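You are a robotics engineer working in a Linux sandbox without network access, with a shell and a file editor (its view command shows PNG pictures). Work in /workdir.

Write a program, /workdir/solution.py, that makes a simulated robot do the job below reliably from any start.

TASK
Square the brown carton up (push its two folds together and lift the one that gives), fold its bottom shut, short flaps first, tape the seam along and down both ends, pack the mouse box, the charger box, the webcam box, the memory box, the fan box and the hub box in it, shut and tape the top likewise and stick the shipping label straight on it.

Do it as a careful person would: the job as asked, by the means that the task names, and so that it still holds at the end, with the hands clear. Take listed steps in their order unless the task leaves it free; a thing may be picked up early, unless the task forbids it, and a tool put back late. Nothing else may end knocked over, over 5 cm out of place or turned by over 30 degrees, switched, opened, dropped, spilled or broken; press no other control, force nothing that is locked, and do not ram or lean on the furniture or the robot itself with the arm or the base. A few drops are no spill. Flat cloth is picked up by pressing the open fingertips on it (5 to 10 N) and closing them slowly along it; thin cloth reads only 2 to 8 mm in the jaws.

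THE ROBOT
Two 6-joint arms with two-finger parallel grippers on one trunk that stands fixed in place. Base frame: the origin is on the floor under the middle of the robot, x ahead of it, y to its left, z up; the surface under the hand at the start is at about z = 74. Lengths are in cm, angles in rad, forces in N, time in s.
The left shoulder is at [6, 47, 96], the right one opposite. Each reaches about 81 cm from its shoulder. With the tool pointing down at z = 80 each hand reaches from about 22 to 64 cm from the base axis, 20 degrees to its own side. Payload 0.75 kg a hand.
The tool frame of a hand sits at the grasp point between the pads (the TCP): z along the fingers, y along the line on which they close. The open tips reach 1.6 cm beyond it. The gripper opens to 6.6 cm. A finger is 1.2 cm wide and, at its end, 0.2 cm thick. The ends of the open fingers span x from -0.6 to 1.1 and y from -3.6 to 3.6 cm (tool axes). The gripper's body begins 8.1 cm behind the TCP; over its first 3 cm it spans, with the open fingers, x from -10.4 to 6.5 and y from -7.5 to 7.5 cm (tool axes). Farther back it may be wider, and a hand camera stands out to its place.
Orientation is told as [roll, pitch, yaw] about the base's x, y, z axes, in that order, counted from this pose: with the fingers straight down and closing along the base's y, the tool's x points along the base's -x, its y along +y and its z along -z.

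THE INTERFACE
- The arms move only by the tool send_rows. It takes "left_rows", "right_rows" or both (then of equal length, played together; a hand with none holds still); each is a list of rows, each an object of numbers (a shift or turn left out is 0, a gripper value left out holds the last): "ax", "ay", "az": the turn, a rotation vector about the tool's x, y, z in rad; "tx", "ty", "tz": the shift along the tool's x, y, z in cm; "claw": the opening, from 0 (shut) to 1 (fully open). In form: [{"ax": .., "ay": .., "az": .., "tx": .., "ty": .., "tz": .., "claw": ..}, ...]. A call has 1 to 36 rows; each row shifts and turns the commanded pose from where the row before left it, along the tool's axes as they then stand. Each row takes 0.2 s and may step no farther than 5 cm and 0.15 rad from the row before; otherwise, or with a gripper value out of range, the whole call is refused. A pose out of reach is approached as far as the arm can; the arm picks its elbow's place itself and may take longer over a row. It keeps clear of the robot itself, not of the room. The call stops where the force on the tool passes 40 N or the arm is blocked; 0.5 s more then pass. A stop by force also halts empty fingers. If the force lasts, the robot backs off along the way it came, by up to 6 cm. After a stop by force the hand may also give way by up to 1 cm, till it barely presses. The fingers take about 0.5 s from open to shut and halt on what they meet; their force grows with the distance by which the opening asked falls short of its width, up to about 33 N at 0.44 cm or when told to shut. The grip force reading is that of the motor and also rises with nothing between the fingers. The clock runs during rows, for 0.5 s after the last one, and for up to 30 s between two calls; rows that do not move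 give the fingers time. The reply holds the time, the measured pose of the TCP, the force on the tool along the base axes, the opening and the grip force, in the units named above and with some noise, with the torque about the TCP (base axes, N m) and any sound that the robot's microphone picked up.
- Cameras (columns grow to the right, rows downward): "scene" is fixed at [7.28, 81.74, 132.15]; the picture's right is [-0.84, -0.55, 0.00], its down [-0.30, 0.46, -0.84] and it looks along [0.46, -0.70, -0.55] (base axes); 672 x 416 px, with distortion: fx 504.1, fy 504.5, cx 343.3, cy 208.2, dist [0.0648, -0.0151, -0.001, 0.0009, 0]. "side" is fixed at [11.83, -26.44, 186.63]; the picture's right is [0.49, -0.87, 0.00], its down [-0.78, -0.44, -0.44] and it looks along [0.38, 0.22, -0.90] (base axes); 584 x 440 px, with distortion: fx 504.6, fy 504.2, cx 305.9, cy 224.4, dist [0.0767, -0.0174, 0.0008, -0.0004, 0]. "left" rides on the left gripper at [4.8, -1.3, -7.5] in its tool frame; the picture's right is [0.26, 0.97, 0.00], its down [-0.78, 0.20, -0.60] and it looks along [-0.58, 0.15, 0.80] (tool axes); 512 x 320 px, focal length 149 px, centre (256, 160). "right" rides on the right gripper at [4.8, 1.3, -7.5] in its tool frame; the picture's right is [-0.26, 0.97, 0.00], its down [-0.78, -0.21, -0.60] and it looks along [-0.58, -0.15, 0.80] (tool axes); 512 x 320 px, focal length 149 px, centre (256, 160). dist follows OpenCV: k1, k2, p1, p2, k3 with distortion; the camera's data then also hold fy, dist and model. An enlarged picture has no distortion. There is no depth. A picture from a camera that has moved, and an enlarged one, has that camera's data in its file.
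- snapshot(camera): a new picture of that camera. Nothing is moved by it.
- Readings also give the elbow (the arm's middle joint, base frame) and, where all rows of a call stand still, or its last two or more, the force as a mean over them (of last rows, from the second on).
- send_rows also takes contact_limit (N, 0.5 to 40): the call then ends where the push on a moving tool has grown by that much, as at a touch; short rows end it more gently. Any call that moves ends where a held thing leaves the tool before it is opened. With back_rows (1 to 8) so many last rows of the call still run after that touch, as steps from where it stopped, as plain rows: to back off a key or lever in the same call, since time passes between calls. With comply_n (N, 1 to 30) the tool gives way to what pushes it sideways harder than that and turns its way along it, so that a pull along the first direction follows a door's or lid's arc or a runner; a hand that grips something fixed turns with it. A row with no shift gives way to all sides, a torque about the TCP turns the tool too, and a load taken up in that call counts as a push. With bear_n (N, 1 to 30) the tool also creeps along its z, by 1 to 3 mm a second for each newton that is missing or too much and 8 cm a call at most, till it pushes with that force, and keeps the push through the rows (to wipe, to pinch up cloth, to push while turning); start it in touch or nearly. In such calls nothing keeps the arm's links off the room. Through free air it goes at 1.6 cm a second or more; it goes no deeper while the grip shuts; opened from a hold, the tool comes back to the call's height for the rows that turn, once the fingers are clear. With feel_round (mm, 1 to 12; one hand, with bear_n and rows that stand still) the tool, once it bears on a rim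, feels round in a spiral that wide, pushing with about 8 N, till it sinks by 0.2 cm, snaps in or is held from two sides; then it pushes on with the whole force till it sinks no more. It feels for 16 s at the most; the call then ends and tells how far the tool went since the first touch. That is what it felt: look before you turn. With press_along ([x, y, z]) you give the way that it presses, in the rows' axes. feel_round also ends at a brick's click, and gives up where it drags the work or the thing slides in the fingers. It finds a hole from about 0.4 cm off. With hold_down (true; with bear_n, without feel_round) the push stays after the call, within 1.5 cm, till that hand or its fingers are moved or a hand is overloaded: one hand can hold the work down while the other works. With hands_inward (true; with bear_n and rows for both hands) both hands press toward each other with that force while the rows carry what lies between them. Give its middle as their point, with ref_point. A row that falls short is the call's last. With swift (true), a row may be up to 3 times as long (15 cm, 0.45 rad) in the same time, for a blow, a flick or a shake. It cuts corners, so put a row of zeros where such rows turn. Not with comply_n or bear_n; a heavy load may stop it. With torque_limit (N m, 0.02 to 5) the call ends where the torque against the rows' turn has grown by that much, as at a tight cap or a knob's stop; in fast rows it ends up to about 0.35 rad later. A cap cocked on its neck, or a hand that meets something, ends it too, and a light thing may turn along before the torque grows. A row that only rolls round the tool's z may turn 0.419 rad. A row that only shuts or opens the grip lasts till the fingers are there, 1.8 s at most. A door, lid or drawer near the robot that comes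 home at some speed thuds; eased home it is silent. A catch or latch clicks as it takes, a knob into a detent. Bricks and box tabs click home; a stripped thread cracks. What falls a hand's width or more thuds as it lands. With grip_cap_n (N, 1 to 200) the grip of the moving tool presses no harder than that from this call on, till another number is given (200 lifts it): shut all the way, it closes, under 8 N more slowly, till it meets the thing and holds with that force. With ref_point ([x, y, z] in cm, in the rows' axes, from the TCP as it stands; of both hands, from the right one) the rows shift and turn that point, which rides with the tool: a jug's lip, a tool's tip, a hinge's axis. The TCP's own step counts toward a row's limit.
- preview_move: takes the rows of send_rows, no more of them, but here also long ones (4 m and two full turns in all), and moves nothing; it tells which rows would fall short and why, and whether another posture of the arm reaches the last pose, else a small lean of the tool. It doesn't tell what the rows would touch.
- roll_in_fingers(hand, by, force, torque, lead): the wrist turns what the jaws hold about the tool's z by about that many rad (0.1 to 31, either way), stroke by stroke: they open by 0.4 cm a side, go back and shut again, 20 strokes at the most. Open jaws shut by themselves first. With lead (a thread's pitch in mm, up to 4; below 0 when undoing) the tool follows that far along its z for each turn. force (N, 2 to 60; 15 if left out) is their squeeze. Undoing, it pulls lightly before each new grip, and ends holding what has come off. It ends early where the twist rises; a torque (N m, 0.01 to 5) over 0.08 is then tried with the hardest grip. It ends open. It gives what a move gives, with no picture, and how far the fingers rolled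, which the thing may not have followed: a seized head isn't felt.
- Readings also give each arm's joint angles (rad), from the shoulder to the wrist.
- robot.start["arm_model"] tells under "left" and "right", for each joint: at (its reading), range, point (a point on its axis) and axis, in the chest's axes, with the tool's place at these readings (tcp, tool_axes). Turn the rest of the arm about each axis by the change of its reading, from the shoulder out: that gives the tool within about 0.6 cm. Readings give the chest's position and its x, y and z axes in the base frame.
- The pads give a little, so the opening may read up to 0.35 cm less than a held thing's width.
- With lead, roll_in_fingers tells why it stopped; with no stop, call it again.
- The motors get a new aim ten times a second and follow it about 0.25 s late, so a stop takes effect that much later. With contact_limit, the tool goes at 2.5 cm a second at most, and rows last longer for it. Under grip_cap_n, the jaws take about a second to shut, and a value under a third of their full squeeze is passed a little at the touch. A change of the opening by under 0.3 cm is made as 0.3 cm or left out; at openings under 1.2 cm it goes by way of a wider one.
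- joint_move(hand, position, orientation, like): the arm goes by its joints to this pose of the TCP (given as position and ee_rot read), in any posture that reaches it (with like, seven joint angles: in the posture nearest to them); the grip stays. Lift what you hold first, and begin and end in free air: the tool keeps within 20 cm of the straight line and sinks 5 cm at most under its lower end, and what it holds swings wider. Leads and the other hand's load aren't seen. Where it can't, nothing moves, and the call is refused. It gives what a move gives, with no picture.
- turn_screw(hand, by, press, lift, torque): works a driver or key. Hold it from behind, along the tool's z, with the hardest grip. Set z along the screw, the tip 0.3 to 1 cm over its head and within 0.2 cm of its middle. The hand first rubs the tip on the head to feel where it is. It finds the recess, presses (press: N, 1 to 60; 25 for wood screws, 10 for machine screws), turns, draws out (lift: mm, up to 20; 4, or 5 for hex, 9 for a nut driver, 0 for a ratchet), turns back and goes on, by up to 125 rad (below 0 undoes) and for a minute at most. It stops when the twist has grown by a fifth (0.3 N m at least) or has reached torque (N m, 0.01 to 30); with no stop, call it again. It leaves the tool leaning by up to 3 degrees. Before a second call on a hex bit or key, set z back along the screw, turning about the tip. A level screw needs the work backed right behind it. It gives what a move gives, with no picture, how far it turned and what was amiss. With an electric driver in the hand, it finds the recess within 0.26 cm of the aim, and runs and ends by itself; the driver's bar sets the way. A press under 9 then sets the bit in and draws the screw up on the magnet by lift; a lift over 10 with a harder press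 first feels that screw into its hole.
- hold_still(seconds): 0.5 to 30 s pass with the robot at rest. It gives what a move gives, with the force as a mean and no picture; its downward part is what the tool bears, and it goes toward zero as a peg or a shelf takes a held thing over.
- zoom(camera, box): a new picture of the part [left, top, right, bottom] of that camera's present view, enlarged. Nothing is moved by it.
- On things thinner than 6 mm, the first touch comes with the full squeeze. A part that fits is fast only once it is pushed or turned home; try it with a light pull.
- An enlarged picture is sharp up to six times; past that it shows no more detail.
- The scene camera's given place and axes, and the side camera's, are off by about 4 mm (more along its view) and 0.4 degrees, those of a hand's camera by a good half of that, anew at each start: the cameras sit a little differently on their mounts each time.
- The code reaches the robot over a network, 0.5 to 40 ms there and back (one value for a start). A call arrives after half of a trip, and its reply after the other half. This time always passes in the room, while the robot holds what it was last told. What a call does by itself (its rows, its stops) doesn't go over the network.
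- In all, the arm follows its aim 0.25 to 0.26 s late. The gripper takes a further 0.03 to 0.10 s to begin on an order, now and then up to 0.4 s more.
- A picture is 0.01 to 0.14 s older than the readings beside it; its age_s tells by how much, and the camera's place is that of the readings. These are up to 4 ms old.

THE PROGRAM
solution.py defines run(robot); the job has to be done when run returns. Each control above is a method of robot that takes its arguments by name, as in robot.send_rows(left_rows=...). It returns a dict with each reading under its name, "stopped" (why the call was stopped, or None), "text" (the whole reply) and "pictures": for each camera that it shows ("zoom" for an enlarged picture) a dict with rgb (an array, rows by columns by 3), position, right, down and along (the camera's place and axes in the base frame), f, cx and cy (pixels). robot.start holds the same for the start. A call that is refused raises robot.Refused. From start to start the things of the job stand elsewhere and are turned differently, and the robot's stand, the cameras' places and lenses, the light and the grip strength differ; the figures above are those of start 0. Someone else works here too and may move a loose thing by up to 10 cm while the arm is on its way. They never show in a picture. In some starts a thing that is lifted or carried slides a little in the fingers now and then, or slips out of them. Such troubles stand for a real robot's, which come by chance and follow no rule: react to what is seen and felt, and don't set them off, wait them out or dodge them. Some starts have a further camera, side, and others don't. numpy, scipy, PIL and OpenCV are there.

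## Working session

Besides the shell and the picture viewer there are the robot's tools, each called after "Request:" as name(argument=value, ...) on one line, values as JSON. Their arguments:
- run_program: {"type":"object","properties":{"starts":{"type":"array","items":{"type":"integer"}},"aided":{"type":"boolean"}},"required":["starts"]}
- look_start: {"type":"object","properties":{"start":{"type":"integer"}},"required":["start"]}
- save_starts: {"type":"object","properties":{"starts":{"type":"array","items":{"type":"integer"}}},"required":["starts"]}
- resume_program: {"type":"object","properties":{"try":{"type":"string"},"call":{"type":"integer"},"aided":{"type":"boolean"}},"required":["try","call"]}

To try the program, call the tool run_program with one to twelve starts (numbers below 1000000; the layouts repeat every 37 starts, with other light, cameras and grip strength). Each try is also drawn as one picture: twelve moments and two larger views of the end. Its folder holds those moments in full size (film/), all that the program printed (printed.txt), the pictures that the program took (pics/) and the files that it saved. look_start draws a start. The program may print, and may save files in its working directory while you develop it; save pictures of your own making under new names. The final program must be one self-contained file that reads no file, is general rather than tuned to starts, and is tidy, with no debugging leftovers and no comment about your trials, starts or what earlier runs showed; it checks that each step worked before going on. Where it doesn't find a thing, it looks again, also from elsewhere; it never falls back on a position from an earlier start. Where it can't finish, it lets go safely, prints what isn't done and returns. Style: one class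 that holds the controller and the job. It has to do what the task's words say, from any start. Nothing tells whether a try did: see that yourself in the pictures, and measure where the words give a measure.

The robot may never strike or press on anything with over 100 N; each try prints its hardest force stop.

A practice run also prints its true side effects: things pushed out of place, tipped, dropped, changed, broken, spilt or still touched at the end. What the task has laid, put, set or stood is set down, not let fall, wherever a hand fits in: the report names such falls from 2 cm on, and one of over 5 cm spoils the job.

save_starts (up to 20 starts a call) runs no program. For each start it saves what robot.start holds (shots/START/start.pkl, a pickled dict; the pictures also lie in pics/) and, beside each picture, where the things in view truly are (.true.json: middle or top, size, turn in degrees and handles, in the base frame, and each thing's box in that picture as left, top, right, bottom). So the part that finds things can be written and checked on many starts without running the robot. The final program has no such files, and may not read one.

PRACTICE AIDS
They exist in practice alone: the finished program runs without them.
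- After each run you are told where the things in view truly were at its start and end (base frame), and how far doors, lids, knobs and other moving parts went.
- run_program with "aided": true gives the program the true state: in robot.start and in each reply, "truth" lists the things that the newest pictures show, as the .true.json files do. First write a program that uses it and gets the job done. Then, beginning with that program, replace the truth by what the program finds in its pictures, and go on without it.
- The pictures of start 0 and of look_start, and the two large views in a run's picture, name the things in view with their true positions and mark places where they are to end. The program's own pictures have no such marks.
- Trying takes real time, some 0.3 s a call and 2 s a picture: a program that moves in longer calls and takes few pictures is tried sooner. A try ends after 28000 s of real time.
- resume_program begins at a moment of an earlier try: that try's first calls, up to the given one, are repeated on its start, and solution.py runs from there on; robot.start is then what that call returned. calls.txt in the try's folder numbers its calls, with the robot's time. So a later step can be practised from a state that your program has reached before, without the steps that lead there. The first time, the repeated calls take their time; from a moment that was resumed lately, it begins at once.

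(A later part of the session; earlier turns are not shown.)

```bash
cd /workdir && W=150 ./sl 080 5 v | sed -n '18,200p' | sed -E 's/ (tape_seam|roll|tape_end|gauge_gun):[0-9]+//g'; cp runs/080*/f*_tape.jpg v/t.jpg
```

```text
 . 287 t501 r [36.6 -32.4 77.2] lag[0.6 0.3 0.3] F[2. 1. -2.] w4.62 settle:902 take_gun:1582
 . 288 t502 r [35.6 -33. 76.7] lag[-0.4 -0.2 -0.2] F[-0. 0. 1.] w4.62 settle:902 take_gun:1582
 . 289 t503 r [35.5 -33.1 76.6] lag[-0.5 -0.3 -0.3] F[3. 2. 5.] w2.18 grip:876 take_gun:1583
 . 290 t511 r [46.7 -25.8 117.9] lag[0.1 -0.1 -0.1] F[8. 0. -4.] w2.18 T0.11 h5.8 take_gun:1588
 . 291 t513 r [50.8 -5.8 115.3] lag[-0.1 0. 0.1] F[-9. -4. -5.] w2.18 T0.15 h3.1
 294 gauge gun slid [-0.04 -0.26 -0.1] [-0.3 1.7 0.3] w 2.18 | err [-0.13 0.01 -0.03] 1.2 tilt 92 |
 296 spot carton tube [38.06 -6.15 87.1] yaw -0.1 [1. 90. 90. 88. 88.] q0.93 c0.68 moved 0.0 | err [-0.16 0.1 0.] -0.1 bab=88 baw=91 frb=90 leb=90 lew
 . 297 t516 r [52.5 -6.1 108.4] lag[-0.1 -0.3 0.3] F[1. 1. -1.] w2.18 T0.10 h-3.7
 . 298 t517 r [52.6 -5.6 108.1] lag[0. 0.2 -0.] F[-8. -4. -5.] w2.18 T0.13 h-4.0 settle:902
 . 299 t518 r [52.8 -5.9 107.4] lag[0.2 -0.1 -0.7] F[10. 4. -6.] w2.18 T0.14 h-4.6 settle:902
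 . 300 t519 r [52.5 -5.7 108.3] lag[-0.1 0.1 0.2] F[1. 0. -7.] w2.18 T0.09 h-3.8 settle:902
 . 301 t520 r [51.4 -6.2 108.3] lag[0.4 -0.3 0.2] F[13. 3. -6.] w2.32 T-0.67 h-3.6
 302 heard: rip
 . 302 t521 r [51.5 -6.2 108.2] lag[0.5 -0.4 0.1] F[8. 2. -6.] w2.42 T-0.70 h-3.4
 . 303 t522 r [51.5 -6.2 108.4] lag[0.6 -0.4 0.2] F[10. 3. -6.] w2.52 T-0.77 h-3.0
 . 304 t522 r [51.4 -6.2 108.3] lag[0.6 -0.4 0.2] F[12. 4. -5.] w2.60 T-0.88 h-2.9
 . 305 t523 r [51.4 -6.2 108.3] lag[0.6 -0.4 0.2] F[14. 4. -5.] w2.68 T-1.00 h-2.6
 308 gauge gun slid [0.65 0.02 -0.04] [0.6 0.8 -0.4] w 2.68 | err [-0.13 -0.04 -0.1] -0.4 tilt 91 |
 . 309 t524 r [51.4 -6.2 108.4] lag[0.5 -0.4 -0.] F[5. 1. -9.] w2.68 T-0.90 h-4.4
 310 heard: rip, rip
 . 310 t528 r [51.5 -6.2 111.7] lag[0.6 -0.4 -0.2] F[7. 0. -8.] w2.68 T-0.79 h-1.0
 . 311 t529 r [52.4 -6. 112.5] lag[-0.2 -0.2 0.5] F[-9. -4. -6.] w2.18 T0.14 h0.4
 314 gauge gun slid [0.2 0.01 -0.14] [-0. 1. 0.6] w 2.18 | err [-0.13 0.06 -0.01] 0.1 tilt 92 |
 . 315 t532 r [47.8 -5.8 115.7] lag[0. 0.1 -0.3] F[9. 4. -4.] w2.18 T0.13 h2.7
 316 heard: rip
 . 316 t534 r [47.5 -5.9 114.1] lag[-0.2 -0.1 1.4] F[2. 1. 5.] w2.18 T0.08 h1.1
 317 heard: rip, rip
 . 317 t536 r [42.8 -6.1 114.] lag[-0. -0.3 1.7] F[7. 2. 3.] w2.18 T-0.09 h1.1
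 . 318 t539 l [36.5 0.3 93.2] lag[0.4 -0.4 1.9] F[-1. 1. 14.] w0.00
 319 heard: rip, rip, rip
 . 319 t544 r [27.1 -6.1 114.] lag[0. -0.3 1.7] F[5. 3. 6.] w2.18 T-0.14 h1.1
 . 320 t547 r [22.1 -5.8 114.2] lag[0.1 0. -0.] F[4. 5. -4.] w2.18 T0.14 h1.5
 . 321 t548 r [15.3 -5.8 111.3] lag[0. -0. -0.] F[4. 6. -5.] w2.18 T0.20 h0.3
 . 322 t550 r [8.7 -6.6 104.5] lag[0.1 -0.1 0.4] F[0. 0. -1.] w2.18 T0.34 h-0.7
 . 323 t551 r [8.5 -6.5 103.8] lag[-0.1 -0. -0.3] F[-1. 0. -2.] w2.18 T0.36 h-1.0 settle:902
 . 324 t552 r [8.7 -6.4 104.1] lag[0.2 0.1 -0.] F[0. 1. -9.] w2.18 T0.25 h-0.6 settle:902
 325 heard: rip
 . 325 t553 r [9.8 -6.4 104.4] lag[-0.3 0.1 0.3] F[-5. -5. -2.] w2.38 T0.80 h1.7
 . 326 t554 r [9.9 -6.4 104.4] lag[-0.3 0.1 0.3] F[-5. -4. -2.] w2.48 T0.87 h2.7
 . 327 t555 r [9.8 -6.4 104.4] lag[-0.4 0.1 0.3] F[-6. -4. -4.] w2.56 T0.97 h3.3
 . 328 t556 r [9.9 -6.4 104.4] lag[-0.3 0.1 0.4] F[-5. -4. -3.] w2.64 T1.05 h3.9
 331 gauge gun slid [0.33 -0.07 0.21] [-0.3 -3.4 0.3] w 2.64 | err [-0.03 0. 0.06] -0.4 tilt 89 |
 . 332 t557 r [10. -6.4 104.7] lag[-0.3 0.1 -0.2] F[-3. 0. -11.] w2.66 T0.98 h-1.2
 333 heard: rip
 . 333 t561 r [10.1 -6.5 101.7] lag[-0.2 0. 0.2] F[-4. 0. 0.] w2.68 T0.83 h-4.2
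 . 334 t562 r [9.9 -6.5 101.7] lag[-0.4 0.1 0.1] F[-7. -1. -1.] w2.78 T1.22 h-3.5
 337 gauge gun slid [0.08 0.16 -0.1] [-0.4 0.6 0.7] w 2.78 | err [-0.02 -0.02 -0.] -0.6 tilt 88 |
 338 heard: rip, rip
 . 338 t566 r [10. -6.4 105.4] lag[-0.3 0.1 -0.1] F[-5. 1. -11.] w2.82 T1.10 h-0.5
 339 heard: rip, rip
 . 339 t570 r [10.1 -6.5 101.4] lag[-0.2 0. 0.2] F[-4. 1. -0.] w2.82 T0.92 h-4.6
ERROR 5 339 RuntimeError('a pose is out of reach') ['tape_seam:1686', 'tape_end:1646', 'move:933']
ABORT a pose is out of reach
END call 339 t 570 real 88cp: cannot stat 'runs/080*/f*_tape.jpg': No such file or directory
```

```bash
cd /workdir && ls && wc -l p/*
```

```text
__pycache__
an1.py
an1b.py
an2.py
an3.py
an4.py
an5.py
build
cal.py
cal2.py
cal3.py
camerr.py
des2.py
design.py
dev.py
dry.py
dry2.py
dryall
gg.py
grasp.py
job.py
kin.py
lay.py
lays.py
lg
lib0.py
ln
log.txt
m.py
mkx.py
mont.py
off.py
ortho.py
p
pics
px
reach.py
runs
s_flap.py
s_tape.py
s_turn.py
shots
sl
sm
solution.py
st
start0
sub.py
t1.py
t2.py
t_cal.py
t_col.py
t_sur.py
t_tab.py
tail.py
tl
tm
tr.py
tr2.py
v
x
  242 p/a_geo.py
   75 p/b_things.py
  288 p/c_see.py
  140 p/d_poses.py
  262 p/e_arms.py
  128 p/f_look.py
  646 p/g_job.py
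 1781 total
```

```bash
cd /workdir && cat p/g_job.py
```

```text
    # ------------------------------------------------------------ the boxes

    def lay_out_work(self):
        """Chooses the places where the carton is opened, stood up and taped, clear of the tape gun."""
        gun = solids_of(self.things['gun'])
        edge = corners(gun)[..., 1].max()
        self.stand_place, self.tape_place = vec(38.3, max(0, edge + 14.5), 0), vec(38, max(-6, edge + 10), 0)
        for y in max(9, edge + 31) + np.arange(10):
            self.flat_place = vec(44.3, y, TABLE), turn(UP * np.radians(-100))
            if gap_between(hand_points(compose(self.flat_place, at_fold(-1, 28.5, .1, .55)), FULL_OPENING), gun) > 1:
                break

    def work_room(self):
        """The room that the carton and the left hand need."""
        y = self.flat_place[0][1]
        return np.array([block((0, -90, 70), (110, max(27, y + 16), 99)), block((0, 0, 77), (110, y + 19, 99)),
                         block((28, 0, 78), (44, 47, 99))])

    def room_for(self, hand, pose, opening, others):
        """How much room the hand has at a box, up to 1 cm; below zero if it cannot get there."""
        if self.posture(hand, [shifted(pose, 7 * UP), pose]) is None:
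            return -1
        points = hand_points(pose, opening)
        return min(1, gap_between(points, others), points[-len(BODY_POINTS):, 2].min() - TABLE - .5)

    def best_grasp(self, hand, name):
        """The cost, the pose in the box's axes and the opening of the best way to take a box."""
        item, size, others, best = self.things[name], BOXES[name], self.solids(name), (9, None, None)
        for lean, flip in itertools.product(LEANS, range(4)):
            if awkwardness(lean) >= best[0]:
                break
            for shift in {0, -np.sign(lean[0]) * (size[flip % 2] / 2 - 1.6)}:
                way = gripping(size, flip, .5, shift, *lean)
                room = self.room_for(hand, compose(item.pose, way[0]), way[1], others) if way else -1
                cost = awkwardness(lean) + .02 * abs(shift) + 2 * (1 - room)
                if room > .1 and cost < best[0]:
                    best = cost, *way
        return best

    def packing_grasp(self, name, things):
        """The box's pose, turned so that it can be taken for packing, and how it is taken; None if it cannot."""
        plan, size, names = PACKING[name], BOXES[name], list(PACKING)
        grasp, opening = gripping(size, 2, plan.lift, plan.shift)
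        others = np.vstack([solids_of(things[other]) for other in names[names.index(name) + 1:] + ['carton']])
        poses = [compose(things[name].pose, (0 * UP, turn(UP * SQUARE * flip))) for flip in range(0, 4, 1 if size[0] == size[1] else 2)]
        rooms = [self.room_for(LEFT, compose(pose, grasp), opening, others) for pose in poses]
        return (poses[np.argmax(rooms)], grasp, opening) if max(rooms) > .4 else None

    def in_the_way(self, name):
        points = lattice(solids_of(self.things[name]), 2)
        return gap_between(points, self.work_room()) < 0 or not self.packing_grasp(name, self.things)

    def free_places(self, name):
        """Poses on the table where the box is out of the way and can be taken for packing."""
        size, found = BOXES[name], []
        others = np.vstack([self.solids(name), grown(self.work_room(), -.7)])
        places = grid(vec(46, 45, TABLE + size[2] / 2), 13.5, 15, 1.5).reshape(-1, 3)
        for yaw in np.radians(np.arange(0, 180, 30)):
            points = lattice(solids_of(thing(name, 0 * UP, yaw)), 2.5)
            gaps = distances((places[:, None] + points).reshape(-1, 3), others).min(0).reshape(len(places), -1).min(1)
            found += [(abs(gap - 2.8) - .05 * place[1], place, yaw) for gap, place in zip(gaps, places) if gap > 1.5]
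        settled = [other for other in BOXES if other != name and other in self.things and not self.in_the_way(other)]
        for _, place, yaw in sorted(found, key=lambda entry: entry[0]):
            things = {**self.things, name: thing(name, place, yaw)}
            if all(self.packing_grasp(other, things) for other in [name] + settled):
                yield from ((place, turn(UP * angle)) for angle in (yaw, yaw + np.pi))

    def handover_places(self, name):
        """Poses on top of the flat carton where the left hand can take over a box from the right one."""
        carton = self.things['carton'].pose
        places = [compose(carton, (vec(u, v, 1.15 + BOXES[name][2] / 2), np.eye(3)))[0] for u in range(0, 17, 2) for v in (-4, 0, 4)]
        for place in sorted(places, key=lambda place: norm(place[:2] - (40, 4))):
            yield from ((place, turn(UP * yaw)) for yaw in np.radians(np.arange(0, 360, 30)))

    def take_box(self, hand, name, grasp, opening):
        frame = self.hover(name, {hand: [shifted(grasp, 7 * UP), grasp]}, opening)
        if self.room_for(hand, compose(frame, grasp), opening, self.solids(name)) < -.1:
            raise RuntimeError(f'there is no room for the fingers at the {name} box')
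        self.move({hand: [shifted(grasp, 3 * UP)]}, 10, frame)
        self.settle(hand)
        self.move({hand: [grasp]}, 6, frame)
        if norm(self.lag(hand)) > .9:
            raise RuntimeError(f'the fingers do not get round the {name} box')
        self.grip(hand, 0)
        place, axes = compose(inverse(self.at(hand)), frame)
        across = np.abs(axes[1, :2]).argmax()
        if abs(self.width(hand) + .1 - BOXES[name][across]) > .45:
            raise RuntimeError(f'the {name} box is not in the fingers')
        aligned = turn(np.cross(axes[:, across], ACROSS * np.sign(axes[1, across]))) @ axes
        self.things[name].pose = compose(self.at(hand), (place * (1, 0, 1), aligned))
        self.hold(hand, name, 1.)
        self.move({hand: [shifted(self.aim(hand), 7 * UP)]}, 12)

    def set_box_down(self, hand):
        """Sets the held box down out of the way, or within the reach of the left hand."""
        name = self.arm[hand].held
        opening, others = min(FULL_OPENING, self.width(hand) + 1.5), self.solids(name)
        for place in self.free_places(name) if hand == LEFT else self.handover_places(name):
            pose = self.holding(hand, place)
            if self.room_for(hand, pose, opening, others) > .3:
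                break
        else:
            raise RuntimeError(f'there is no free place for the {name} box')
        self.approach(hand, [shifted(pose, 7 * UP), pose])
        self.move({hand: [shifted(pose, 2 * UP)]}, 10)
        self.settle(hand, within=.3)
        self.move({hand: [pose]}, 4)
        self.release(hand, opening)
        self.things[name].pose = place
        self.move({hand: [shifted(pose, 7 * UP)]}, 12)
        self.find(name, [hand])

    def move_box(self, names):
        """Moves the one of these boxes that is easiest to take."""
        for hand in HANDS:
            name, (_, grasp, opening) = min(((name, self.best_grasp(hand, name)) for name in names), key=lambda entry: entry[1][0])
            if grasp:
                self.park(*(other for other in HANDS if other != hand))
                self.take_box(hand, name, grasp, opening)
                return self.set_box_down(hand)
        raise RuntimeError(f'neither hand can take the {names[0]} box')

    def make_room(self):
        for _ in range(2 * len(BOXES)):
            names = [name for name in BOXES if self.in_the_way(name)]
            if not names:
                return
            self.move_box(names)
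        raise RuntimeError('the boxes are still in the way')

    def pack(self, name):
        plan = PACKING[name]
        self.park(RIGHT)
        self.find(name)
        if not self.packing_grasp(name, self.things):
            self.move_box([name])
        self.things[name].pose, grasp, opening = self.packing_grasp(name, self.things)
        self.take_box(LEFT, name, grasp, opening)
        carton, planned = self.things['carton'].pose, compose(packed(name), grasp)
        height = CARRYING_HEIGHT - carton[0][2]
        over = lifted(shifted(planned, plan.aside * ACROSS), height)
        entry = vec(over[0][0] / 2, 19, height), over[1]
        self.approach(LEFT, [entry, over, planned], carton)
        carton = self.find('carton', [LEFT]).pose
        self.move({LEFT: [over]}, 15, carton)
        self.gauge(LEFT, vec(.7, .05, .7, .02, .15, .02))
        slid = self.arm[LEFT].grasp[0] - inverse(grasp)[0]
        if norm(slid) > 1.2 or norm(turn_of(self.arm[LEFT].grasp[1] @ grasp[1])) > .2:
            raise RuntimeError(f'the {name} box has slid in the fingers')
        goal = shifted(planned, -planned[1] @ slid)
        above = shifted(goal, (5.6 if plan.aside else 4) * UP)
        self.move({LEFT: [shifted(above, plan.aside * ACROSS)]}, 10, carton)
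        self.settle(LEFT, within=.15)
        self.move({LEFT: [above, goal]}, 4, carton)
        if self.lag(LEFT)[2] > 1.2:
            raise RuntimeError(f'the {name} box does not go down into the carton')
        self.release(LEFT, self.width(LEFT) + .9)
        self.things[name].pose = compose(carton, (plan.place + (FLOOR + BOXES[name][2] / 2) * UP, turn(UP * heading(plan.way))))
        self.move({LEFT: [lifted(goal, height)]}, 10, carton)
        self.check_packed(name)
        self.move({LEFT: [entry]}, 15, carton)

    def check_packed(self, name):
        item = self.things[name]
        match = self.spot(name, item, self.look(item.pose[0], 9, [LEFT]))
        if match:
            item.pose = match.pose

    # ------------------------------------------------------------ squaring the carton up

    def touch(self, hand, frames):
        """A pose of the fingertips on the flat carton that they can keep while it slides through these poses."""
        middle, along = (0, range(-8, 3, 2)) if hand == LEFT else (22, range(20, 25, 2))
        for u, v in sorted(itertools.product(along, range(-10, 11, 2)), key=lambda at: np.hypot(at[0] - middle, at[1])):
            for lean in 0, .1:
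                pose = fingertips(vec(u, v, 1.1), mix(-UP, SIDE[hand] * AHEAD, lean), -ACROSS)
                run = [compose(frame, shifted(pose, rise * UP)) for frame in frames for rise in (5, 0)]
                if min(place[0] for place, _ in run) > min(31, frames[0][0][0]) and self.posture(hand, run) is not None:
                    return pose
        return None

    def drag_carton(self):
        """Slides the flat carton, under the fingertips, to where both hands have room at its folds."""
        for _ in range(5):
            start, end = self.things['carton'].pose, self.flat_place
            askew = norm(turn_of(start[1] @ end[1].T)) > .08
            if norm(start[0] - end[0]) < 1.5 and not askew:
                return
            between = start[0] + (end[0] - start[0]) * ACROSS, start[1]
            ways = [(HANDS, [between, end]), (HANDS, [(start[0], end[1])]), ([LEFT], [between, (end[0] - 5 * AHEAD, start[1])])]
            for hands, frames in ways if askew else [([LEFT], [between, (end[0], start[1])])]:
                touches = {hand: self.touch(hand, [start] + frames) for hand in hands}
                if all(touches.values()):
                    break
            else:
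                raise RuntimeError('the flat carton is out of reach')

            def at(rise, *frames):
                return {hand: [compose(frame, shifted(pose, rise * UP)) for frame in frames] for hand, pose in touches.items()}

            start = self.hover('carton', {hand: [shifted(pose, 5 * UP), pose] for hand, pose in touches.items()}, 3)
            self.move(at(1.5, start), 10)
            self.move(at(-.7, start), 3)
            self.move(at(-.7, *frames), 4)
            self.move(at(5, frames[-1]), 4)
            self.things['carton'].pose = frames[-1]
            self.find('carton', hands)
        raise RuntimeError('the flat carton does not come along')

    def break_open(self):
        """Pushes the two folds together and lifts the right one."""
        self.drag_carton()
        frame = self.hover('carton', {LEFT: [at_fold(1, -12.5, 7, .35), at_fold(1, -11, .2, .35)],
                                      RIGHT: [at_fold(-1, 28.5, 7, .55), at_fold(-1, 28.5, .1, .55), under_wall(75)]}, FULL_OPENING)
        self.move({LEFT: [at_fold(1, -12.5, 1, .35)], RIGHT: [at_fold(-1, 28.5, 1, .55)]}, 8, frame)
        self.settle(*HANDS)
        self.move({LEFT: [at_fold(1, -12.3, .25, .35), at_fold(1, -11, .25, .35)],
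                   RIGHT: [at_fold(-1, 28.3, .15, .55), at_fold(-1, 25.6, .15, .55)]}, 3, frame)
        self.move({RIGHT: [at_fold(-1, 25.3, 1.8, .55), at_fold(-1, 24.6, 3.6, .6), under_wall(18, 15.5, 2.1)]}, 2, frame)
        rise = (25, 15, 1.9), (35, 14.5, 1.3), (45, 14, .9), (55, 14, .6), (65, 14, .6), (78, 14, .6)
        self.move({LEFT: [at_fold(1, -11, 1 + angle / 78, max(.35, np.radians(angle - 38))) for angle, _, _ in rise],
                   RIGHT: [under_wall(*step) for step in rise]}, 4, frame)
        self.wait(4)
        self.move({RIGHT: [under_wall(angle, 14) for angle in (60, 45, 30, 15)]}, 5, frame)
        self.move({LEFT: [at_fold(1, -14, 5, .6), at_fold(1, -16, 14, .5)]}, 10, frame)
        self.things['carton'].angles[0] = np.radians(58)
        if self.find('carton', HANDS, [0]).angles[0] > np.radians(78):
            raise RuntimeError('neither fold gives')

    def square_up(self):
        if self.things['carton'].angles[0] > np.radians(78):
            self.break_open()
        frame = self.hover('carton', {LEFT: [pinning(8, 3), pinning(0)]}, 0)
        self.move({LEFT: [pinning(4, 2), pinning(2)]}, 8, frame)
        self.settle(LEFT, within=.3)
        self.move({LEFT: [pinning(-.2)]}, 3, frame)
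        push = 138.
        for _ in range(5):
            begin = 80 - np.degrees(self.things['carton'].angles[0])
            sweep = [under_wall(angle) for angle in np.linspace(begin, push, 16)]
            self.approach(RIGHT, sweep, frame)
            self.move({RIGHT: sweep}, 8, frame)
            self.wait(6)
            self.move({RIGHT: [under_wall(angle) for angle in np.linspace(push, 65, 10)]}, 8, frame)
            self.things['carton'].angles[0] = np.radians(2)
            carton = self.find('carton', [RIGHT], [0])
            frame, lacking = carton.pose, np.degrees(carton.angles[0])
            if lacking < 2.5:
                break
            push += min(lacking, 6)
        else:
            raise RuntimeError('the carton does not stay square')
        self.move({LEFT: [pinning(2), pinning(6, 3), pinning(20, 3)], RIGHT: [under_wall(*step) for step in ((55,), (50, 17), (50, 22))]}, 8, frame)
        place, axes = compose(frame, lying_middle(carton.angles[0]))
        self.things['carton'] = thing('tube', place, 0, carton.angles, axes)

    # ------------------------------------------------------------ folding

    def pinch(self, hand):
        """Takes the tube by the flap of its left wall."""
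        side = SIDE[hand]
        frame = self.hover('carton', {hand: [pinching(side, 5.5), pinching(side)]}, 5)
        self.move({hand: [pinching(side, 3)]}, 10, frame)
< truncated lines 264-362 >
...ate'])
        frame = self.hover('carton', {hand: [clamping(side, grip + 10 * UP, SQUARE, 5), clamping(side, grip, SQUARE, 0), clamping(side, grip, 0, 0)]
                                      for hand, side in SIDE.items()}, 5.3)
        halfway = at_height(crate - 2.5 * AHEAD, 87.2)
        self.clamp_and_turn(compose(frame, (grip, np.eye(3)))[0], halfway, 95)
        again = halfway + 3.9 * AHEAD
        self.move({hand: [clamping(side, again + rise * UP, roll, 2.5) for roll, rise in ((0, 3), (SQUARE, 3))] for hand, side in SIDE.items()})
        end = crate + vec(-2, 0, 3.3)
        self.clamp_and_turn(again, end, 92)
        self.move({hand: [clamping(side, end + 16 * UP, 0, 8)] for hand, side in SIDE.items()})
        self.things['carton'] = thing('crate', crate, 0, np.zeros(5))
        self.find('carton', HANDS)

    def bend_flaps(self, pose_at, angles, seconds, leave):
        """Bends two opposite flaps of the open carton with both hands, and holds them till they have set."""
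        runs = {hand: [shifted(pose_at(side, angles[0]), 7 * UP)] + [pose_at(side, angle) for angle in angles] for hand, side in SIDE.items()}
        frame = self.hover('carton', runs, 0)
        self.move({hand: run[1:2] for hand, run in runs.items()}, 12, frame)
        self.settle(*HANDS)
        self.move({hand: run[2:] for hand, run in runs.items()}, 6, frame)
        self.wait(seconds)
        self.move({hand: [pose_at(side, angle) for angle in leave] + [shifted(pose_at(side, leave[-1] * .75), 8 * UP)]
                   for hand, side in SIDE.items()}, 8, frame)

    def spread_long_flaps(self):
        self.bend_flaps(inside_long_flap, np.linspace(15, -150, 12), 4, (-110, -85, -60))
        self.things['carton'].angles[3:] = -SQUARE
        self.find('carton', HANDS, [3, 4])

    def fold_top_short_flaps(self):
        for name in BOXES:
            self.things.pop(name, None)
        self.bend_flaps(at_short_middle, np.linspace(-15, 149, 9), 15, (85, 60))
        self.things['carton'].angles[1:3] = np.radians(87)
        self.find('carton', HANDS, [1, 2])

    def shove_to_tape_place(self):
        self.park(RIGHT)
        frame = self.hover('carton', {LEFT: [shifted(shoving(12), 12 * UP), shoving(12), shoving(-10)]}, FULL_OPENING)
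        end = vec(frame[0][0], self.tape_place[1], frame[0][2]), np.eye(3)
        self.move({LEFT: [shoving(12), shoving(1)]}, 10, frame)
        self.settle(LEFT)
        self.move({LEFT: [compose(frame, shoving(0)), compose(end, shoving(0))]}, 4)
        self.move({LEFT: [shoving(12), shifted(shoving(12), 12 * UP)]}, 10, end)
        self.things['carton'].pose = end
        self.find('carton', [LEFT])

    # ------------------------------------------------------------ tape and label

    def rearing_way(self):
        """The way up from the gun's place that has most room and does not overtax the shoulder."""
        home, others = self.things['gun'].pose, np.vstack([PLATFORM, self.solids('gun')])
        points = np.vstack([lattice(shape('gun', ())[0], 3), hand_points(AT_HANDLE, 2)])
        hanging = compose((self.tape_place + vec(0, -20, 93), np.eye(3)), rolling(9, 0, 10))

        def way_along(pull):
            """It swings no more than the wrist needs."""
            way, swing = [home], 0
            for share, rise in (.2, 0), (.4, 0), (.6, 0), (.8, 0), (1, 0), (1, 4), (1, 9):
                for swing in np.arange(swing, 2, .1):
                    pose = compose(home, reared(share * pull + rise * UP, 1.1 * share + .015 * rise, swing))
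                    if backward(RIGHT, compose(pose, AT_HANDLE), self.error[RIGHT], margin=.1) is not None:
                        break
                way.append(pose)
            return way + [hanging]

        def merit(way):
            tools = [compose(pose, AT_HANDLE) for pose in way]
            if self.posture(RIGHT, tools) is None:
                return -99
            levers = [norm((np.array([place - WRIST_TO_TOOL * axes[:, 2], place]) - SHOULDER[RIGHT])[:, :2]) for place, axes in tools]
            room = min(gap_between(place + points @ axes.T, others) for place, axes in filled(way)[2:])
            return min(room, 2) - .3 * max(0, np.max(np.dot(levers, (1.53, .85))) - 125)

        return max((way_along(-length * mix(AHEAD, ACROSS, angle)) for length in (14, 18, 22, 26, 30) for angle in (0, .15, -.15, .3, .45)), key=merit)

    def take_gun(self):
        """Takes the gun by its handle and rears it up, so that it hangs from the fingers."""
        grasp = AT_HANDLE
        home = self.hover('gun', {RIGHT: [shifted(grasp, 10 * UP), grasp]}, 4.6)
        self.gun_way = self.rearing_way()
        self.move({RIGHT: [shifted(grasp, 4 * UP)]}, 12, home)
        self.settle(RIGHT)
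        self.move({RIGHT: [grasp]}, 6, home)
        self.settle(RIGHT)
        self.grip(RIGHT, 0)
        self.handle_width = self.width(RIGHT)
        if abs(self.handle_width - 2.1) > .3:
            raise RuntimeError('the tape gun is not in the fingers')
        self.hold(RIGHT, 'gun', 4.4)
        self.move_gun(self.gun_way[1:], 8)

    def move_gun(self, poses, speed, frame=(np.zeros(3), np.eye(3))):
        self.move({RIGHT: [self.holding(RIGHT, pose) for pose in poses]}, speed, frame)

    def gauge_gun(self, side=-1):
        """Looks how the gun sits. It has twisted away from the end that it last pressed on, by as much as the jaws have opened."""
        arm = self.arm[RIGHT]
        twist = np.interp(self.width(RIGHT) - self.handle_width, (0, .23, .45, .7, 1.1), np.radians((0, 10, 17, 24, 32)))
        arm.grasp = compose((0 * UP, turn(UP * (-side * twist - heading(-arm.grasp[1][:, 0])))), arm.grasp)
        self.things['gun'].pose = compose(self.at(RIGHT), arm.grasp)
        self.gauge(RIGHT, vec(1, .15, .5, .04, .12, .04))

    def put_gun_back(self):
        self.move_gun(self.gun_way[-1:], 10)
        self.gauge_gun()
        self.move_gun(self.gun_way[::-1], 8)
        self.release(RIGHT, 4.6)
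        self.things['gun'].pose = self.gun_way[0]
        self.move({RIGHT: [shifted(self.aim(RIGHT), 12 * UP)]})
        self.find('gun', [RIGHT])

    def roll(self, speed, *steps):
        self.move_gun([rolling(*step) for step in steps], speed, self.things['carton'].pose)

    def roller_height(self):
        return compose(self.things['gun'].pose, (ROLLER, np.eye(3)))[0][2] - self.things['carton'].pose[0][2] - LID

    def feel_roller(self):
        """While the roller bears on the lid, learns how far the gun has slid through the fingers."""
        arm = self.arm[RIGHT]
        arm.grasp = compose(arm.grasp, ((self.roller_height() - 1.2) * AHEAD, np.eye(3)))

    def tape_end(self, side, tilt, torque):
        """Rolls the tape up the far end (side 1) or down the near one.

        A straight grip gives way before the roller presses enough, so the hand turns on till the handle jams in it.
        """
        heights = [-4.3, -1][::side]
        self.roll(6, (13.3 * side, heights[0] + .3, tilt))
        self.settle(RIGHT)
        free, inward = self.aim(RIGHT), -side * self.things['carton'].pose[1][:, 0]
        rest, twist = self.reading['right_torque'][1], 0
        for _ in range(3):
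            rise = (self.aim(RIGHT)[0] - free[0]) * UP
            while (lacking := torque - side * (rest - self.reading['right_torque'][1])) > .06:
                twist += np.clip(.2 * lacking, .035, .15)
                if twist > .65:
                    raise RuntimeError('the roller finds no hold on the end of the carton')
                self.move({RIGHT: [compose(shifted(free, rise + (1.4 + twist) * inward), (0 * UP, turn(UP * side * twist)))]}, 5)
            self.gauge_gun(side)
            for height in heights:
                way = height - self.roller_height()
                self.move({RIGHT: [shifted(self.aim(RIGHT), (way + np.clip(way, -.2, .2)) * UP)]}, 1.2)
            if len(re.findall(r'\brip\b', self.reading['text'])) >= 2:
                break
            heights, torque = [height + .3 * np.sign(height + 2.5) for height in heights], torque + .1
        out = shifted(free, (self.aim(RIGHT)[0] - free[0]) * UP)
        self.move({RIGHT: [out if side > 0 else (out[0] - 2 * inward, self.aim(RIGHT)[1])]}, 6)
        self.gauge_gun(side)

    def check_tape(self):
        """Makes sure that the seam and both ends are more orange than the card beside them."""
        frame, solids = self.things['carton'].pose, self.solids()
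        path = np.array([(side * 11.4, 0, LID - down) for side in (1, -1) for down in (1.2, 2.7, 4.3)]
                        + [(along, 0, LID + .1) for along in np.arange(-9.9, 10, 1.8)])
        points = frame[0] + (path[:, None] + np.outer((-1.2, 1.2, -5, 5), ACROSS)) @ frame[1].T
        eyes = [frame[0] + frame[1] @ (23, across, height) for across in (-8, -12, -16) for height in (9, 13)]
        self.park(LEFT)
        self.peer(RIGHT, eyes, points[1].mean(0))
        views = self.look(points[1].mean(0), 8, [RIGHT])
        self.park(RIGHT)
        excess = []
        for view in views + self.look(frame[0] + LID * UP, 14):
            pixels = project(view, points)
            hidden = crossed(view.pose[0], points.reshape(-1, 3), np.vstack([solids, view.hidden])).reshape(-1, 4)
            seen = (within(view, pixels) & ~hidden).all(1)
            excess.append(np.where(seen, sample(balanced(view)[1], pixels) @ (.5, .5, -.5, -.5), 0))
        if np.max(excess, 0).min() < .1:
            raise RuntimeError('the tape does not run all along the seam and down both ends')

    def tape_seam(self):
        """Runs the tape up the far end, along the seam and down the near end."""
        self.close_long_flaps()
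        self.take_gun()
        self.roll(10, (13.3, 3, 10))
        self.gauge_gun()
        frame = self.find('carton').pose
        self.tape_end(1, 6, 1.1)
        self.roll(5, (13, 3, 10), (10, 3, 10))
        self.roll(2.5, (10, -.3, 10))
        self.feel_roller()
        self.roll(3, (10, -.6, 10), (5, -.6, 10))
        self.move({LEFT: [leaning(1, vec(-2, across, LID + rise)) for across, rise in ((-1.3, 1.5), (5.5, 1.5), (5.5, -2))]}, 7, frame)
        self.roll(4, (-10.7, -.6, 10))
        self.feel_roller()
        self.roll(3, (-11, 1.5, 10), (-14, 1.5, 15))
        self.roll(8, (-14, .5, 35))
        self.tape_end(-1, 62, .85)
        self.roll(6, (-16, -2, 40), (-17, 9, 20))
        self.move({LEFT: [leaning(1, vec(-2, 16, LID + 8))]}, 15, frame)
        self.move_gun([shifted(rolling(0, 9, 10), -16 * ACROSS)], 12, frame)
        self.put_gun_back()
        self.find('carton')
        self.check_tape()

    def stick_label(self):
        """Peels the label off its feeder, lays it beside the tape from its far edge on, and wipes it down."""
        self.park(LEFT)
        nip, edge = -4.3 * AHEAD, vec(5.7, -4.05, LID)
        peel = [nip + vec(*step) for step in ((-4, 0, 7), (-3, 0, 0), (0, 0, 0), (0, 0, 1.1), (.7, 0, 3), (2.5, 0, 7), (4, 0, 13))]
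        lay = [edge + radius * mix(-AHEAD, UP, np.radians(angle)) for angle, radius in ((55, 12), (47, 9.8), (35, 9.8), (22, 9.7), (11.5, 9.5))]

        def room(swing):
            run = ([compose(self.things['feeder'].pose, at_label(point, swing)) for point in peel]
                   + [compose(self.things['carton'].pose, at_label(point, swing)) for point in lay])
            if self.posture(RIGHT, run) is None:
                return -9
            return min(2, gap_between(hand_points(run[1], 3), np.vstack([PLATFORM, self.solids('feeder')])))

        swing = max((.5, -.5, .25, -.25, .75, -.75, 0), key=room)
        peel, lay = ([at_label(point, swing) for point in points] for points in (peel, lay))
        feeder = self.hover('feeder', {RIGHT: peel}, 3)
        self.move({RIGHT: peel[1:2]}, 10, feeder)
        self.settle(RIGHT)
        self.move({RIGHT: peel[2:3]}, 5, feeder)
        self.settle(RIGHT, within=.15)
        self.grip(RIGHT, 0)
        self.move({RIGHT: peel[3:]}, 3, feeder)
        frame = self.find('carton').pose
        self.move({RIGHT: [shifted(lay[0], 4 * UP), lay[0]]}, 10, frame)
        self.settle(RIGHT, within=.15)
        self.move({RIGHT: lay[1:]}, 3, frame)
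        self.grip(RIGHT, 1.3)
        self.move({RIGHT: [shifted(lay[-1], way) for way in (vec(-3, 0, .3), vec(-5, 0, 8))]}, 4, frame)
        wipe = [fingertips(edge + vec(along, 0, rise), mix(-UP, AHEAD, .5), -AHEAD)
                for along, rise in ((-.6, 5), (-.6, 1.2), (-.6, -.3), (-11.2, -.3), (-11.2, 6))]
        self.approach(RIGHT, wipe, frame, 4)
        self.move({RIGHT: wipe[1:2]}, 8, frame)
        self.move({RIGHT: wipe[2:]}, 3, frame)

    # ------------------------------------------------------------ the whole job

    def steps(self):
        return [('find the things', self.survey),
                ('set the boxes aside', self.make_room),
                ('square the carton up', self.square_up),
                ('stand it up', self.stand_up),
                ('fold the short bottom flaps', self.fold_bottom_short_flaps),
                ('shut and tape the bottom', self.tape_seam),
                ('turn the carton over', self.turn_over),
                ('spread its long flaps', self.spread_long_flaps),
                *((f'pack the {name} box', functools.partial(self.pack, name)) for name in PACKING),
                ('fold the short top flaps', self.fold_top_short_flaps),
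                ('push the carton to the tape gun', self.shove_to_tape_place),
                ('shut and tape the top', self.tape_seam),
                ('stick the label on', self.stick_label),
                ('take the hands away', functools.partial(self.park, *HANDS))]

    def back_off(self, hand):
        """Draws the hand back from what it may touch."""
        pose = self.aim(hand)
        for way in 3 * UP - 5 * pose[1][:, 2], -5 * pose[1][:, 2], 5 * UP:
            if self.track(hand, straight(pose, shifted(pose, way), 4), self.arm[hand].wish):
                return self.move({hand: [shifted(pose, way)]}, 6)

    def recover(self):
        """Puts down what the hands hold, takes them away and looks at the things anew."""
        for hand in RIGHT, LEFT:
            name = self.arm[hand].held
            if name == 'gun':
                self.put_gun_back()
            elif name in BOXES:
                self.set_box_down(hand)
            else:
                self.release(hand, min(FULL_OPENING, self.width(hand) + 2))
                self.back_off(hand)
        self.park(*HANDS)
        for name in list(self.things):
            self.find(name, loose=range(5))

    def work(self):
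        for _, step in self.steps():
            for tries_left in 2, 1, 0:
                try:
                    step()
                    break
                except (RuntimeError, self.robot.Refused):
                    if not tries_left:
                        raise
                    self.recover()


def run(robot):
    Packer(robot).work()
```

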